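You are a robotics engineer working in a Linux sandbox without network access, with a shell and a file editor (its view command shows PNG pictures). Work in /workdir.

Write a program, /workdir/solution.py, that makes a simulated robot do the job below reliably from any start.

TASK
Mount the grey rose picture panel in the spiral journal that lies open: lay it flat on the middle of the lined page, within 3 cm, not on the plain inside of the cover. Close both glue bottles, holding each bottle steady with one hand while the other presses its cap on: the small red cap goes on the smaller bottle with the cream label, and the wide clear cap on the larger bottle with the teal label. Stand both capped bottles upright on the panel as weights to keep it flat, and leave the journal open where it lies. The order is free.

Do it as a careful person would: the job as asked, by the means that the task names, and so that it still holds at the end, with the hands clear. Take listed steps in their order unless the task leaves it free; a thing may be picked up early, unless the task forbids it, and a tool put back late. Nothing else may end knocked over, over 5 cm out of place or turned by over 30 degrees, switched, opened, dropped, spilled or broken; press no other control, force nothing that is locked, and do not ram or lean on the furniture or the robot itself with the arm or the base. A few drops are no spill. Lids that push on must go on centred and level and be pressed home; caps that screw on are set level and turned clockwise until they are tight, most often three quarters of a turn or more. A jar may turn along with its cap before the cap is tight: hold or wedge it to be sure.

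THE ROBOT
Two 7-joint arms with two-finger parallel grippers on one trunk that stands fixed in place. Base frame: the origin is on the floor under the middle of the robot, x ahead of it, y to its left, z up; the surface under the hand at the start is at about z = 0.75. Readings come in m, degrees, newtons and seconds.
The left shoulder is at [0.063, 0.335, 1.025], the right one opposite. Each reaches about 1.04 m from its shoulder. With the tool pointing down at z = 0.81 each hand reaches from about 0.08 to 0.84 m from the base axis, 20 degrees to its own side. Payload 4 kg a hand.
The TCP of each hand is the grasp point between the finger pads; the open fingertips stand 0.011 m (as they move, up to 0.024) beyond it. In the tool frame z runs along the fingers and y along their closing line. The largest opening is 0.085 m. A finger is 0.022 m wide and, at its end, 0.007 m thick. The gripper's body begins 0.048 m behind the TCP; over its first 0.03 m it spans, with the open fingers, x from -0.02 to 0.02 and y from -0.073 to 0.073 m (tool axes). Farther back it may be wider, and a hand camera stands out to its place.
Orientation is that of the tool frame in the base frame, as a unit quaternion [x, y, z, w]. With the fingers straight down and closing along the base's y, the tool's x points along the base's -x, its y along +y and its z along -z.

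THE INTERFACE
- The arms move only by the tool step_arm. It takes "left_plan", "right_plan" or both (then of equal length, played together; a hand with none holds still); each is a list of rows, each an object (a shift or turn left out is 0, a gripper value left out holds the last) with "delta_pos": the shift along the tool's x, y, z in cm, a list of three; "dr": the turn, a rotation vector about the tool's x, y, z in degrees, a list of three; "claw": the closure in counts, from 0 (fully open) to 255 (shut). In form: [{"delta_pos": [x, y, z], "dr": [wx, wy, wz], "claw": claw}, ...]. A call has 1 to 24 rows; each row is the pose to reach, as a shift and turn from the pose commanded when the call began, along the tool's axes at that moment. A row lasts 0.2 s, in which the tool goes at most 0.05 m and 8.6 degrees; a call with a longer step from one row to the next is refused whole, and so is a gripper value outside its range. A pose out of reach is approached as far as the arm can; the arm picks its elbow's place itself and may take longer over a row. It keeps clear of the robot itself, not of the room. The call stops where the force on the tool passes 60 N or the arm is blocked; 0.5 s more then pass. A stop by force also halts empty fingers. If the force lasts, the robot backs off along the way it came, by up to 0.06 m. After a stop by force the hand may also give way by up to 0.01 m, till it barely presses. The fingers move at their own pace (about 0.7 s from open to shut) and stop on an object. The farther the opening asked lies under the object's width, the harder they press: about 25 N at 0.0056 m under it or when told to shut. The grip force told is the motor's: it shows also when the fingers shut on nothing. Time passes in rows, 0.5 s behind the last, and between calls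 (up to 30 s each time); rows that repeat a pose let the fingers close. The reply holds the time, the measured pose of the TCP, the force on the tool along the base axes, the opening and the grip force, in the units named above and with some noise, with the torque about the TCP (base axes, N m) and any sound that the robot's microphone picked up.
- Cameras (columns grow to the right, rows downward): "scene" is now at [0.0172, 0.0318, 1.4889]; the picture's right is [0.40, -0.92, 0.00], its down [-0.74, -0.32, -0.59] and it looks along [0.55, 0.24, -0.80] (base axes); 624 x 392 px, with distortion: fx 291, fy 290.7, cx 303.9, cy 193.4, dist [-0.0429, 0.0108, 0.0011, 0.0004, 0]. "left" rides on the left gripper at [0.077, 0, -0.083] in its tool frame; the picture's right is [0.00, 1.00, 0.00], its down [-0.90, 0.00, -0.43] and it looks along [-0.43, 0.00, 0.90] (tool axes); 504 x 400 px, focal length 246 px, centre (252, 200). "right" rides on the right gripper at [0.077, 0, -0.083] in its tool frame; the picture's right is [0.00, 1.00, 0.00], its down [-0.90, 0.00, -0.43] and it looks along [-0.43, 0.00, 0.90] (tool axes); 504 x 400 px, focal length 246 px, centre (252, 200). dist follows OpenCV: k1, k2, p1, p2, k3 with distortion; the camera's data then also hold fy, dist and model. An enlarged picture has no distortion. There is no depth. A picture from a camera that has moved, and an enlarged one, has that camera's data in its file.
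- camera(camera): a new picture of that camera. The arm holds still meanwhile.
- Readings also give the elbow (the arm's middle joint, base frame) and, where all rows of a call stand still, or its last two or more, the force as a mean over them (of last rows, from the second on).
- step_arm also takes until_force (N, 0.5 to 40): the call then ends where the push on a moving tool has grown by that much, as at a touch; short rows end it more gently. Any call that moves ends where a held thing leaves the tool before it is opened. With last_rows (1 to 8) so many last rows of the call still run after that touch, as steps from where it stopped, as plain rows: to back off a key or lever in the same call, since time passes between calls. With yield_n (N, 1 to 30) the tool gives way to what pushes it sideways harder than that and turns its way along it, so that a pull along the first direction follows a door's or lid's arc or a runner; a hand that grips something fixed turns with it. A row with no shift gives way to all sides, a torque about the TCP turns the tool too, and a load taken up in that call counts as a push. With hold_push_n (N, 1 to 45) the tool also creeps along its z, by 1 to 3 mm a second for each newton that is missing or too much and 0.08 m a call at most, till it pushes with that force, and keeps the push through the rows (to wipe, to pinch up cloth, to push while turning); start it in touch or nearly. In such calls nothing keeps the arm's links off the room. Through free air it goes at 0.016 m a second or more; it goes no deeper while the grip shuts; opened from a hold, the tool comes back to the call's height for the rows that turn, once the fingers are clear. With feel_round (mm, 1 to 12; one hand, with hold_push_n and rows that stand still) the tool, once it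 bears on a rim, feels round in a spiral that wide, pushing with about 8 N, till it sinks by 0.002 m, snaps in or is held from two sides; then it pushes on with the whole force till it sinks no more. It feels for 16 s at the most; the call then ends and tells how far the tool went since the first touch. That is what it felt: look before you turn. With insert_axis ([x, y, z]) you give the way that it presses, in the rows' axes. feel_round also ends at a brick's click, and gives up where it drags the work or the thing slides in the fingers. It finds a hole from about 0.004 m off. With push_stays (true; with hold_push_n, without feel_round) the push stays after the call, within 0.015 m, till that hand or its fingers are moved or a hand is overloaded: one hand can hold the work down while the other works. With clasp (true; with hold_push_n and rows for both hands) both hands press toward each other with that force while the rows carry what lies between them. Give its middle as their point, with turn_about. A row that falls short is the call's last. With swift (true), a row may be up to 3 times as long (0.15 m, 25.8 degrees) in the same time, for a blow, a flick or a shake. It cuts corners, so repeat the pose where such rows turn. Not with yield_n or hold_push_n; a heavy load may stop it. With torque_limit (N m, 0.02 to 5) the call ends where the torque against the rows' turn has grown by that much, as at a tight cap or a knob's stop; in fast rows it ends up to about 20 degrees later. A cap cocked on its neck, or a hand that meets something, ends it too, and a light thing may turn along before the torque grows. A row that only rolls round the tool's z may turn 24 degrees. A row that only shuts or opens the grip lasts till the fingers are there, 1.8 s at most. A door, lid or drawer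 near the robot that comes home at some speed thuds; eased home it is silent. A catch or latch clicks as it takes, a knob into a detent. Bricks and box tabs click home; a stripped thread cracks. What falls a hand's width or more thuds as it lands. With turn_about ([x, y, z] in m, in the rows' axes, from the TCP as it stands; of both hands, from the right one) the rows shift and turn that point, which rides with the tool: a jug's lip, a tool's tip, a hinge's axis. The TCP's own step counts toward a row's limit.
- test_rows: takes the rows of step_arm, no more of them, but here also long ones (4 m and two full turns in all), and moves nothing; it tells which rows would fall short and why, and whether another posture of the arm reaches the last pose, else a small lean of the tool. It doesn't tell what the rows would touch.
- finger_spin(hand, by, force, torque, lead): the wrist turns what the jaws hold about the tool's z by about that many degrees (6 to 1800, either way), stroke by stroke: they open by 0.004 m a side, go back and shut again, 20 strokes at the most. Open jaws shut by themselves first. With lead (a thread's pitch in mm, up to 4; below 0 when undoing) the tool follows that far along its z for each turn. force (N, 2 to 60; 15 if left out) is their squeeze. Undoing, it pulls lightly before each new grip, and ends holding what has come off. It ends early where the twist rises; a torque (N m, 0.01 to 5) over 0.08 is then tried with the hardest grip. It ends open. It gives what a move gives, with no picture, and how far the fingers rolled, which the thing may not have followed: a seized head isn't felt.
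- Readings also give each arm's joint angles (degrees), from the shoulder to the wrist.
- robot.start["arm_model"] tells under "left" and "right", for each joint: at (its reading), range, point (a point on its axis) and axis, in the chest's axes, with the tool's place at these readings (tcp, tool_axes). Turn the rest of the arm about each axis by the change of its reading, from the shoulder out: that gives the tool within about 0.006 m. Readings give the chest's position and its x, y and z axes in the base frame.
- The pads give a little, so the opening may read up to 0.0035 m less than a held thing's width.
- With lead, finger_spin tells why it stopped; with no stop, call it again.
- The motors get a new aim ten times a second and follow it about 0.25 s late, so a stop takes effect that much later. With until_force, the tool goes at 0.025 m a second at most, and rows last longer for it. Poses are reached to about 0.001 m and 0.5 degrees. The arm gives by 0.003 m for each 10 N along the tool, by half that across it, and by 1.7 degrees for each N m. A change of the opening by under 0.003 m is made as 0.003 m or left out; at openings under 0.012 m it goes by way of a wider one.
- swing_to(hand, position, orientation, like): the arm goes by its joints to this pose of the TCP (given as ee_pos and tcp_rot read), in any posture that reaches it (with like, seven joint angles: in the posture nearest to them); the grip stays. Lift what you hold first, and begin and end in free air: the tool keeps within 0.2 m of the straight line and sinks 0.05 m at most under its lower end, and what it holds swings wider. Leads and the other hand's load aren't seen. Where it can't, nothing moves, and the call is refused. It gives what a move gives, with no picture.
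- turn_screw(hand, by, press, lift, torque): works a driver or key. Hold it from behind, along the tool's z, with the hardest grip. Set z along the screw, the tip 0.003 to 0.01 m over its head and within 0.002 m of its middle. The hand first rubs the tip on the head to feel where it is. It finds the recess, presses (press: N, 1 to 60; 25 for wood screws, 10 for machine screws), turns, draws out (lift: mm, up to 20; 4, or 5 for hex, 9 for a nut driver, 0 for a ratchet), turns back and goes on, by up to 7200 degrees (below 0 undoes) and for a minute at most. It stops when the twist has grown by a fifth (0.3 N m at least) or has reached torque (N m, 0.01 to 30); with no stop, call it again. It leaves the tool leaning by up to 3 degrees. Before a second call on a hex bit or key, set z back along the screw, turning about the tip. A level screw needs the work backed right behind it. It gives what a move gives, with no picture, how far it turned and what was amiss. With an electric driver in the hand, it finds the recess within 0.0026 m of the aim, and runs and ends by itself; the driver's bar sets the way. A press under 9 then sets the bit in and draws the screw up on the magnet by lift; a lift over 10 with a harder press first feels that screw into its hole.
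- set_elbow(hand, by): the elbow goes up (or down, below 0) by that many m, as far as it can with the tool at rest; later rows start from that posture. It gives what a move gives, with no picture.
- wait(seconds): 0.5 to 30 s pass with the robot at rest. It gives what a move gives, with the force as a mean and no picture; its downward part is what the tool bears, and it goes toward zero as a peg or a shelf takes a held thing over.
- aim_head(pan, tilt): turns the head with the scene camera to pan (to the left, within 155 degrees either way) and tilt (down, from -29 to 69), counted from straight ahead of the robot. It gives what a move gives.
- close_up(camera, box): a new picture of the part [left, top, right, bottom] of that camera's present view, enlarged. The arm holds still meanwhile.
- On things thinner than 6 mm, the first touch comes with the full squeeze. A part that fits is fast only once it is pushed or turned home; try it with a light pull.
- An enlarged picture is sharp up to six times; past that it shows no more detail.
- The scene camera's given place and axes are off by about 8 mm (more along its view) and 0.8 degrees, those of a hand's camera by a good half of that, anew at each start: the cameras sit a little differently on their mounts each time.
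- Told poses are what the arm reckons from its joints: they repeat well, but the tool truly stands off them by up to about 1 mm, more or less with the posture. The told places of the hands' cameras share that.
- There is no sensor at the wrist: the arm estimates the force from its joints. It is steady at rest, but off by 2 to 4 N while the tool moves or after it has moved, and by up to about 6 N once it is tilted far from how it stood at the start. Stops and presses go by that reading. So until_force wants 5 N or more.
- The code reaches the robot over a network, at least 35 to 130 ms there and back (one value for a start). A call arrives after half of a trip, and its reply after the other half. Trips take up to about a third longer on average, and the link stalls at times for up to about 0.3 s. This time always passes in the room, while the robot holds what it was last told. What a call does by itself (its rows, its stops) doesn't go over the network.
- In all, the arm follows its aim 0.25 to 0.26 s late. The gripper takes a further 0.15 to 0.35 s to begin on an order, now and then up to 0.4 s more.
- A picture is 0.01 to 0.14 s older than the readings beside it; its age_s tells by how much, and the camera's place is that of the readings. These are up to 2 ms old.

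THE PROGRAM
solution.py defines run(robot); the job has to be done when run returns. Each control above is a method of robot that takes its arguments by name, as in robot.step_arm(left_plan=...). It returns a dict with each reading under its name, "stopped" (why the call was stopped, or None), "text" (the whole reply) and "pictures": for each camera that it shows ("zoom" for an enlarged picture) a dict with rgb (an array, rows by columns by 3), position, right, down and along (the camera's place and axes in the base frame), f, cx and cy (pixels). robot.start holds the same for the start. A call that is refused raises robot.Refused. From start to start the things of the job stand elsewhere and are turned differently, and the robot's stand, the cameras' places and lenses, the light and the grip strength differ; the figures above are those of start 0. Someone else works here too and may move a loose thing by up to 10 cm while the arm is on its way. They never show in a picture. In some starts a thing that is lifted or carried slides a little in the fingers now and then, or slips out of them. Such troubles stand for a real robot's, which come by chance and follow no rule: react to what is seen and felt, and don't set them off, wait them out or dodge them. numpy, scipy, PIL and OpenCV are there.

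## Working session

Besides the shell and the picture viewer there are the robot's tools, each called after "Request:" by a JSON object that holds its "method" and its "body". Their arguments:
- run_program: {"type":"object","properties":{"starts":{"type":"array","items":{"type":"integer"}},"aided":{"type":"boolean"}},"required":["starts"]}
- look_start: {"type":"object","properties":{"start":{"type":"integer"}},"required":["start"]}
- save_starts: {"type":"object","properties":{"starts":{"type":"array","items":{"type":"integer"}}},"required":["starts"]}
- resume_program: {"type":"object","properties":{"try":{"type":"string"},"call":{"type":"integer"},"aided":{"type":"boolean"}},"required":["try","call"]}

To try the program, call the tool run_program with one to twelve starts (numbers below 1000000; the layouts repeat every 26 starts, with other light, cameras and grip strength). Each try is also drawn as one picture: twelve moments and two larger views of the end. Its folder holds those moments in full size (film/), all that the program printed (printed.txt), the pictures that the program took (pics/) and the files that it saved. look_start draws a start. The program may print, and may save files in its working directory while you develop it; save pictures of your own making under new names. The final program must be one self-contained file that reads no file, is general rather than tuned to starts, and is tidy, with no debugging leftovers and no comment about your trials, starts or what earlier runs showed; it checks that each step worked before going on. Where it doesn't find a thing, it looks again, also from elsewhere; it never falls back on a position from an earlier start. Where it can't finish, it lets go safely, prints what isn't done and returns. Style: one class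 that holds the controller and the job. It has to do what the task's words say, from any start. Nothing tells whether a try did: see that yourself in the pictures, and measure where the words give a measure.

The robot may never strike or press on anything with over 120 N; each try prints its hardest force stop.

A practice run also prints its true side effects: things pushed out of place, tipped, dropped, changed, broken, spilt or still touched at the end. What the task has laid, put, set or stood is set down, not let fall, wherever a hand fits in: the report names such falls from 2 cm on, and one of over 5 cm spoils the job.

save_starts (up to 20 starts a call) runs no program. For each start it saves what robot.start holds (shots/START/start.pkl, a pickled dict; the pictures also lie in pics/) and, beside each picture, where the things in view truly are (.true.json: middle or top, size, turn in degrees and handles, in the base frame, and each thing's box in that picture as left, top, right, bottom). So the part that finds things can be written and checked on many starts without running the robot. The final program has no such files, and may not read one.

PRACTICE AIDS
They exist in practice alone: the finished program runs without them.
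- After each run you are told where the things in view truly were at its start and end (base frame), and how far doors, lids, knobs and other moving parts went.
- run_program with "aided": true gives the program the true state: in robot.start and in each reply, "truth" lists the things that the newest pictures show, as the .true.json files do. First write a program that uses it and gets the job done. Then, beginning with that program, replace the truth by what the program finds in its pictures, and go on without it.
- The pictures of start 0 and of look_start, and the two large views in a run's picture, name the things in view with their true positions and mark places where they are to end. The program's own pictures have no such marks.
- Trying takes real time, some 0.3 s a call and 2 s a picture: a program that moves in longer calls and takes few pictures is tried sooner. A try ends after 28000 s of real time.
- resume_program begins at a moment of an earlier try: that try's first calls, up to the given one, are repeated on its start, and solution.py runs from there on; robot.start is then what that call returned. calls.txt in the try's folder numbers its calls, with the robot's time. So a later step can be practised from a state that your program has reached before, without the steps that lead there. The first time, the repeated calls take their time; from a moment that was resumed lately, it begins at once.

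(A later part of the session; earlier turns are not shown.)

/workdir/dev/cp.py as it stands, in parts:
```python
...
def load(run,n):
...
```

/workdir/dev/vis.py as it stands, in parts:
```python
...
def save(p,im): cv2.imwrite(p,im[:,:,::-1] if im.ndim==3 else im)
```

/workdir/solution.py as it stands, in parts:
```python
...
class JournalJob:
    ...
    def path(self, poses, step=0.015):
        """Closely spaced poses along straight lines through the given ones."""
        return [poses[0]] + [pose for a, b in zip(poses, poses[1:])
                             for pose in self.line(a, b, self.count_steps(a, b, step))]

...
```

```bash
cd /workdir && python3 - <<'E'
import glob,os,json
import numpy as np
from PIL import Image, ImageDraw
page={134:(.41,.252),135:(.46,.302),136:(.41,.302),137:(.46,.302),138:(.41,.252),139:(.41,.202),140:(.36,.202),141:(.36,.252),142:(.36,.252),143:(.46,.252),144:(.41,.252),145:(.41,.252)}
W=Image.new('RGB',(4*400,3*400))
for k,s in enumerate(range(134,146)):
    fs=sorted(glob.glob(f'runs/044_start{s}/pics/*.png'))[-8:]
    best=None
    for f in fs:
        j=json.load(open(f[:-4]+'.json'))
        P=np.array([*page[s],0.81])-np.array(j['position'])
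        z=P@np.array(j['along']); u=j['cx']+j['f']*(P@np.array(j['right']))/z; v=j['cy']+j['f']*(P@np.array(j['down']))/z
        im=Image.open(f)
        r=0.13*j['f']/z
        if z>0 and r*.7<u<im.size[0]-r*.7 and r*.7<v<im.size[1]-r*.7:
            if best is None or r>best[0]: best=(r,f,u,v)
    r,f,u,v=best
    im=Image.open(f).convert('RGB').crop((int(u-r),int(v-r),int(u+r),int(v+r))).resize((400,400),Image.LANCZOS)
    ImageDraw.Draw(im).text((4,4),str(s),fill=(255,255,0))
    W.paste(im,((k%4)*400,(k//4)*400))
W.save('dev/ends_044.png')
E
head -c 600 runs/044_start140/calls.txt; echo; grep -n -i "click\|snap\|thud" runs/044_start140/calls.txt | cut -c1-260 | head; echo; for d in runs/043_start* runs/044_start*; do echo "$d $(grep -c -i thud $d/calls.txt) $(tr '\n' '|' < $d/printed.txt)"; done; grep -n "def close_bottle" -A75 solution.py; grep -n "def press_again" -A22 solution.py
```

```text
1 3.1 s step_arm
2 4.7 s step_arm
3 7.4 s step_arm
4 12.1 s swing_to
5 17.1 s swing_to
6 18.9 s step_arm
7 19.0 s camera
8 19.0 s camera
9 20.3 s step_arm
10 20.4 s camera
11 20.4 s camera
12 21.6 s step_arm
13 21.7 s camera
14 21.7 s camera
15 31.9 s close_up
16 34.0 s step_arm
17 35.4 s step_arm
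18 35.5 s test_rows
19 38.5 s step_arm
20 39.2 s step_arm
21 39.3 s camera
22 39.4 s test_rows
23 40.8 s step_arm
24 42.7 s step_arm
25 44.5 s step_arm
26 46.4 s step_arm
27 48.0 s step_arm
28 53.0 s step_arm
29 58.2 s step_arm
30 60.3 s step_arm
31 61.4 s step_arm
32 62.8 s step_arm
33 62.8 s camera

runs/043_start122 0 The job is done.|
runs/043_start123 0 Trouble: the red cap has shifted in the fingers|The job is done.|
runs/043_start124 0 The job is done.|
runs/043_start125 0 Trouble: the red cap has shifted in the fingers|Trouble: the paper bottle slipped in the fingers|The job is done.|
runs/043_start126 0 Trouble: the tacky bottle slipped in the fingers|The job is done.|
runs/043_start127 0 Trouble: the panel slipped in the fingers|Trouble: the panel slipped in the fingers|The job is done.|
runs/043_start128 0 Trouble: the tacky bottle slipped in the fingers|Trouble: the red cap slipped in the fingers|Trouble: the red cap slipped in the fingers|Trouble: the red cap slipped in the fingers|The job is done.|
runs/043_start129 0 The job is done.|
runs/043_start130 0 Trouble: the right hand fell short|The job is done.|
runs/043_start131 0 The job is done.|
runs/043_start132 0 The job is done.|
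runs/043_start133 0 The job is done.|
runs/044_start134 0 The job is done.|
runs/044_start135 0 The job is done.|
runs/044_start136 0 The job is done.|
runs/044_start137 0 The job is done.|
runs/044_start138 0 The job is done.|
runs/044_start139 0 The job is done.|
runs/044_start140 0 Trouble: the red cap slipped in the fingers|Trouble: the cap did not snap onto the paper bottle|The job is done.|
runs/044_start141 0 Trouble: no clear way for the right hand|The job is done.|
runs/044_start142 0 Trouble: the red cap has shifted in the fingers|The job is done.|
runs/044_start143 0 The job is done.|
runs/044_start144 0 Trouble: the red cap has shifted in the fingers|The job is done.|
runs/044_start145 0 The job is done.|
1455:    def close_bottle(self, name):
1456-        """Caps a bottle on the bare desk; the right hand holds it throughout and afterwards."""
1457-        cap = CAP_OF[name]
1458-        for _ in range(3):
1459-            if not self.upright(self.things[cap]) and self.cap_grasp(cap, CAP_OF)[0] is None:
1460-                self.shift(cap, self.page[0][:2] + [0.27, -0.14])
1461-        bearing = self.bring_to_cap(name, self.room_for(cap, self.cap_grasp, name))
1462-        self.grip_bottle(name, (bearing, bearing + 5, bearing + 10))
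1463-        self.lift(cap, self.cap_grasp)
1464-        self.put_cap_on(name, bearing)
1465-        self.leave_cap()
1466-
1467-    def press_again(self, name):
1468-        """Feels for the cap on a bottle where it is in doubt, and presses it home if it is there."""
1469-        cap = CAP_OF[name]
1470-        self.take_bottle(name)
1471-        mouth = self.in_hand('right')[0] + SEAT_HEIGHT[name] * UP
1472-        grasp = (mouth + (self.fingertip(0) + self.profile(cap)[0][-1] - 0.012) * UP,
1473-                 self.tool(self.bearing(self.pose('right')[1][:, 2])))
1474-        self.set_gap('left', OPENING[cap])
1475-        self.travel('left', self.raised(grasp, 0.04))
1476-        self.move('left', grasp, 0.01)
1477-        self.things[cap] = (mouth, np.eye(3))
1478-        self.capped.discard(name)
1479-        self.grip('left', cap)
1480-        self.capped.add(name)
1481-        self.press_down(name)
1482-        self.closed.add(name)
1483-        self.leave_cap()
1484-
1485-    def stand_on_panel(self, name):
1486-        if 'right' not in self.held:
1487-            self.take_bottle(name)
1488-        for room, place, bearing in product((0.012, 0.004), ON_PANEL, (70, 80, 60, 90, 50, 100)):
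1489-            foot = self.chain(self.panel_frame(), (np.array([*place, 0]), np.eye(3)))[0]
1490-            if self.can_hold(name, foot, bearing, room):
1491-                break
1492-        else:
1493-            raise RuntimeError(f'no room for the {name} on the panel')
1494-        self.carry_bottle(foot, bearing)
1495-        self.weighted = True
1496-
1497-    # ------------------------------------------------------------------ the job
1498-
1499-    def panel_laid(self):
1500-        return 'panel' in self.things and np.linalg.norm(self.page[0] - self.things['panel'][0]) < 0.02
1501-
1502-    def on_panel(self, name):
1503-        if name not in self.things or 'panel' not in self.things:
1504-            return False
1505-        offset = self.chain(self.inverse(self.things['panel']), self.things[name])[0]
1506-        return bool(np.all(np.abs(offset) < [PANEL_HALF[0] - 0.015, PANEL_HALF[1] - 0.015, 0.008]))
1507-
1508-    def undone(self):
1509-        """What is left to do, by the latest look."""
1510-        return ([] if self.panel_laid() else ['lay the panel on the lined page']) + [
1511-            task for name in CAP_OF for task, done in ((f'cap the {name}', name in self.closed),
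1512-                                                       (f'stand the {name} on the panel', self.on_panel(name)))
1513-            if not done]
1514-
1515-    def next_step(self):
1516-        """Does the first part of the job whose things were found."""
1517-        for name in CAP_OF:
1518-            if name in self.things and not self.upright(self.things[name]):
1519-                return self.stand_up(name)
1520-        if 'panel' in self.things and not self.panel_laid():
1521-            return self.place_panel()
1522-        for name, cap in CAP_OF.items():
1523-            if name not in self.things:
1524-                continue
1525-            if name not in self.closed:
1526-                (self.close_bottle if cap in self.things else self.press_again)(name)
1527-            elif self.on_panel(name) or not self.panel_laid():
1528-                continue
1529-            if name in self.closed and self.panel_laid() and not self.on_panel(name):
1530-                self.stand_on_panel(name)
1467:    def press_again(self, name):
1468-        """Feels for the cap on a bottle where it is in doubt, and presses it home if it is there."""
1469-        cap = CAP_OF[name]
1470-        self.take_bottle(name)
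1471-        mouth = self.in_hand('right')[0] + SEAT_HEIGHT[name] * UP
1472-        grasp = (mouth + (self.fingertip(0) + self.profile(cap)[0][-1] - 0.012) * UP,
1473-                 self.tool(self.bearing(self.pose('right')[1][:, 2])))
1474-        self.set_gap('left', OPENING[cap])
1475-        self.travel('left', self.raised(grasp, 0.04))
1476-        self.move('left', grasp, 0.01)
1477-        self.things[cap] = (mouth, np.eye(3))
1478-        self.capped.discard(name)
1479-        self.grip('left', cap)
1480-        self.capped.add(name)
1481-        self.press_down(name)
1482-        self.closed.add(name)
1483-        self.leave_cap()
1484-
1485-    def stand_on_panel(self, name):
1486-        if 'right' not in self.held:
1487-            self.take_bottle(name)
1488-        for room, place, bearing in product((0.012, 0.004), ON_PANEL, (70, 80, 60, 90, 50, 100)):
1489-            foot = self.chain(self.panel_frame(), (np.array([*place, 0]), np.eye(3)))[0]
```

View /workdir/dev/ends_044.png

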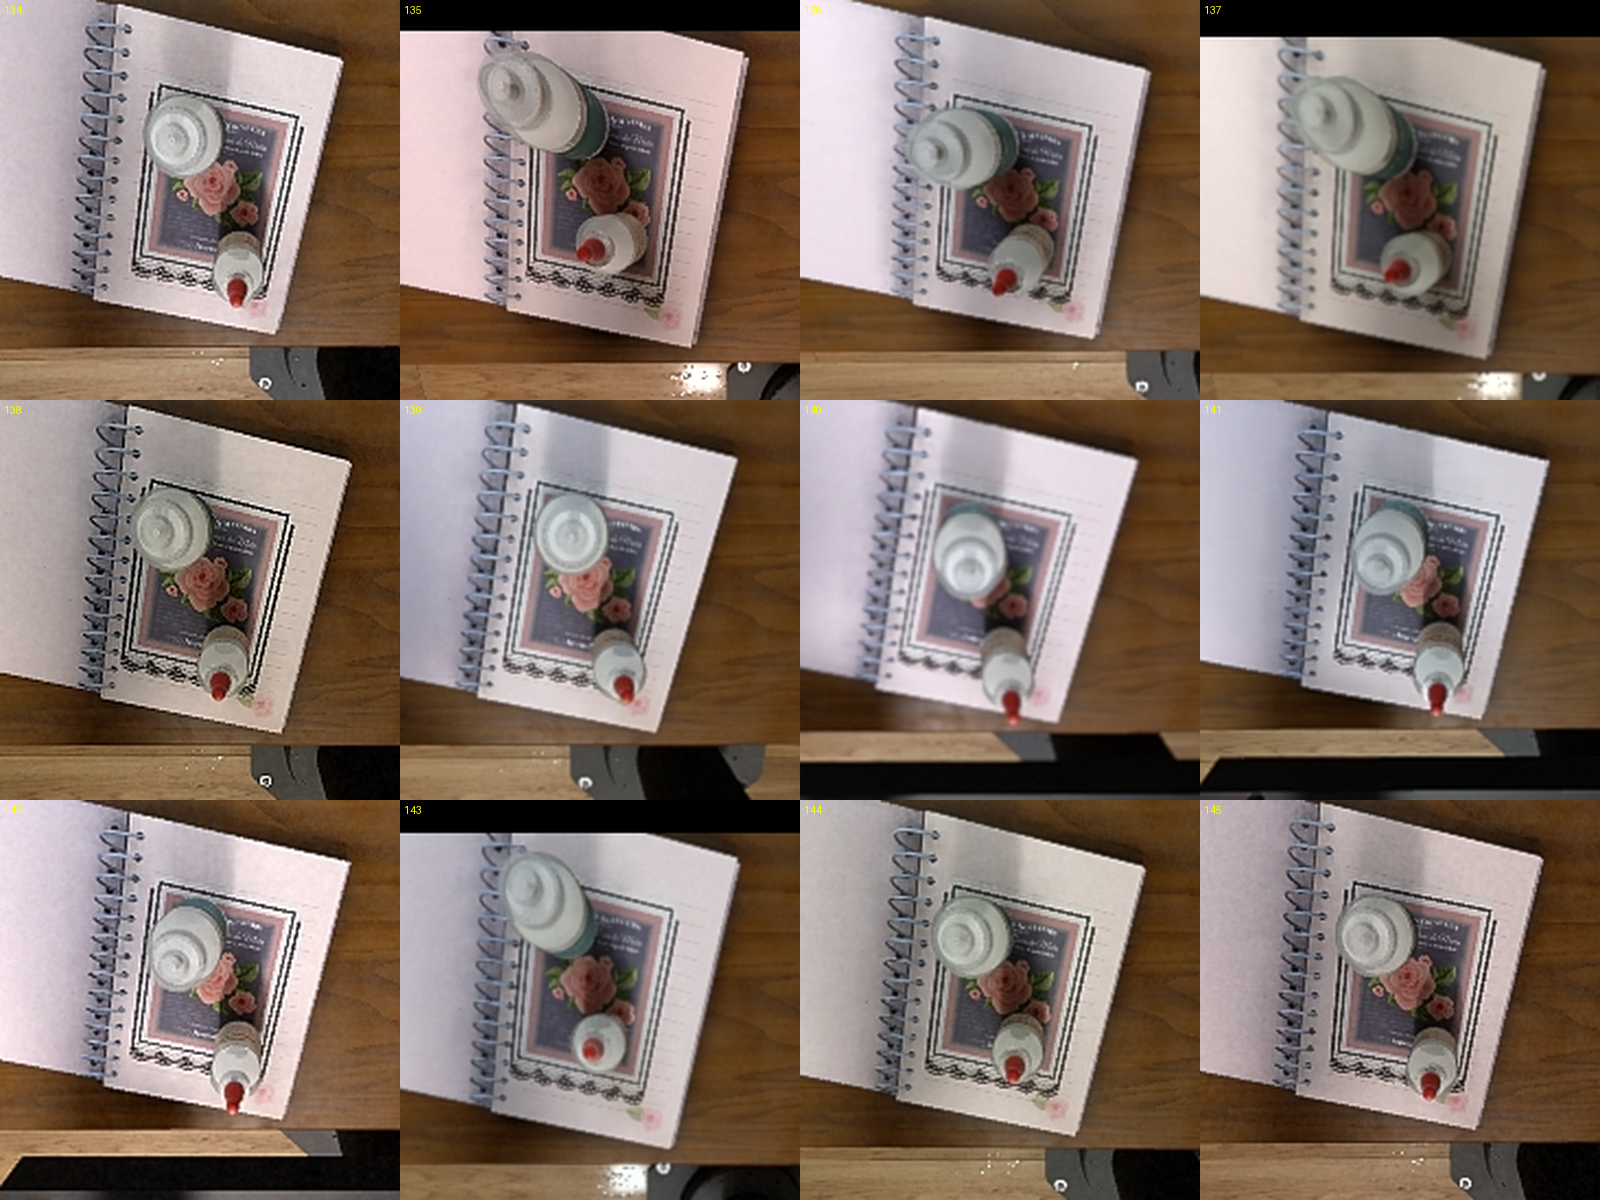

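```bash
cd /workdir && grep -n "def press_down" -A24 solution.py; python3 - <<'E'
import glob,os
from PIL import Image, ImageDraw
rows=[]
for run,s,n in (('043',128,20),('044',140,12)):
    fs=sorted(glob.glob(f'runs/{run}_start{s}/pics/*zoom*.png'))[-n:]
    rows+= [(s,f) for f in fs]
W=Image.new('RGB',(8*220,4*175))
for k,(s,f) in enumerate(rows):
    im=Image.open(f).convert('RGB'); im.thumbnail((220,175))
    ImageDraw.Draw(im).text((4,4),f'{s} {os.path.basename(f)[:3]}',fill=(255,255,0))
    W.paste(im,((k%8)*220,(k//8)*175))
W.save('dev/slips_044.png')
E
```

```text
1421:    def press_down(self, name):
1422-        """Presses the held cap down on the held bottle, harder if it does not snap home at once."""
1423-        for push in (14, 24):
1424-            self.move('left', self.raised(self.pose('left'), -0.016), 0.0016, until_force=push)
1425-            if name in self.closed:
1426-                return
1427-
1428-    def put_cap_on(self, name, bearing):
1429-        """Brings the cap over the held bottle's nozzle and presses it down until it snaps home."""
1430-        def over(height, aside=0.0):
1431-            mouth = self.in_hand('right')[0] + height * UP + aside * self.turned(UP, bearing)[:, 1]
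1432-            return self.capping_pose(self.held['left'][1], mouth, bearing)
1433-
1434-        seat, top = SEAT_HEIGHT[name], self.profile(name)[0][-1]
1435-        self.travel('left', over(top + 0.02, 0.06), low=True)
1436-        self.move('left', over(top + 0.02), 0.015)
1437-        if name == 'paper bottle' and self.pose('left')[1][2, 2] > -0.7:
1438-            self.check_red_cap()
1439-        self.capped.add(name)
1440-        self.move('left', over(top + 0.001), 0.008)
1441-        self.touch('left', top - seat - 0.004, 5)
1442-        if (self.in_hand('left')[0] - self.in_hand('right')[0])[2] > seat + 0.005:
1443-            down = self.pose('left')[1].T @ -UP
1444-            self.call('step_arm', left_plan=[{}] * 4, hold_push_n=12, feel_round=3, insert_axis=down.tolist())
1445-        self.press_down(name)
```

View /workdir/dev/slips_044.png

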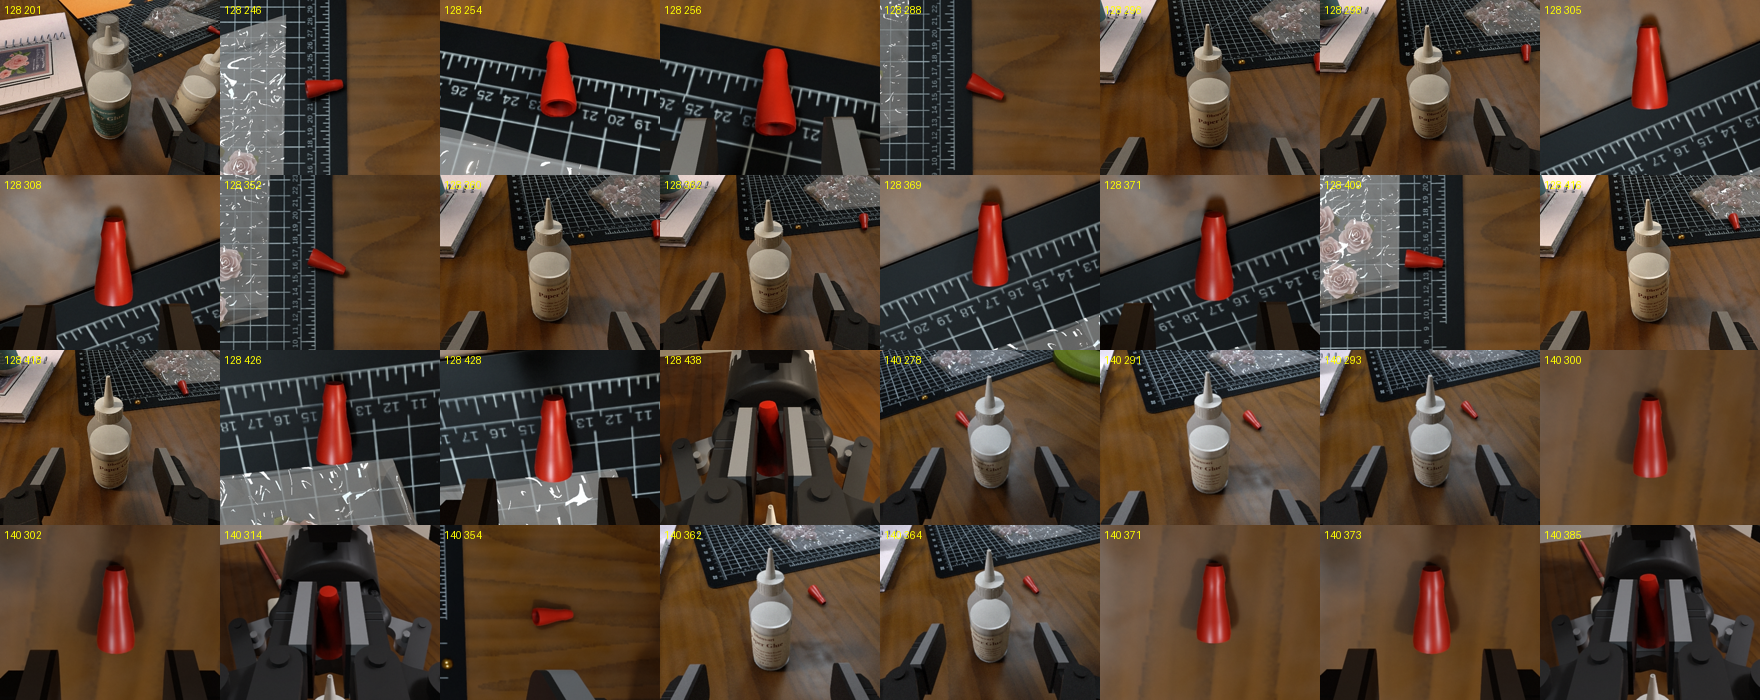

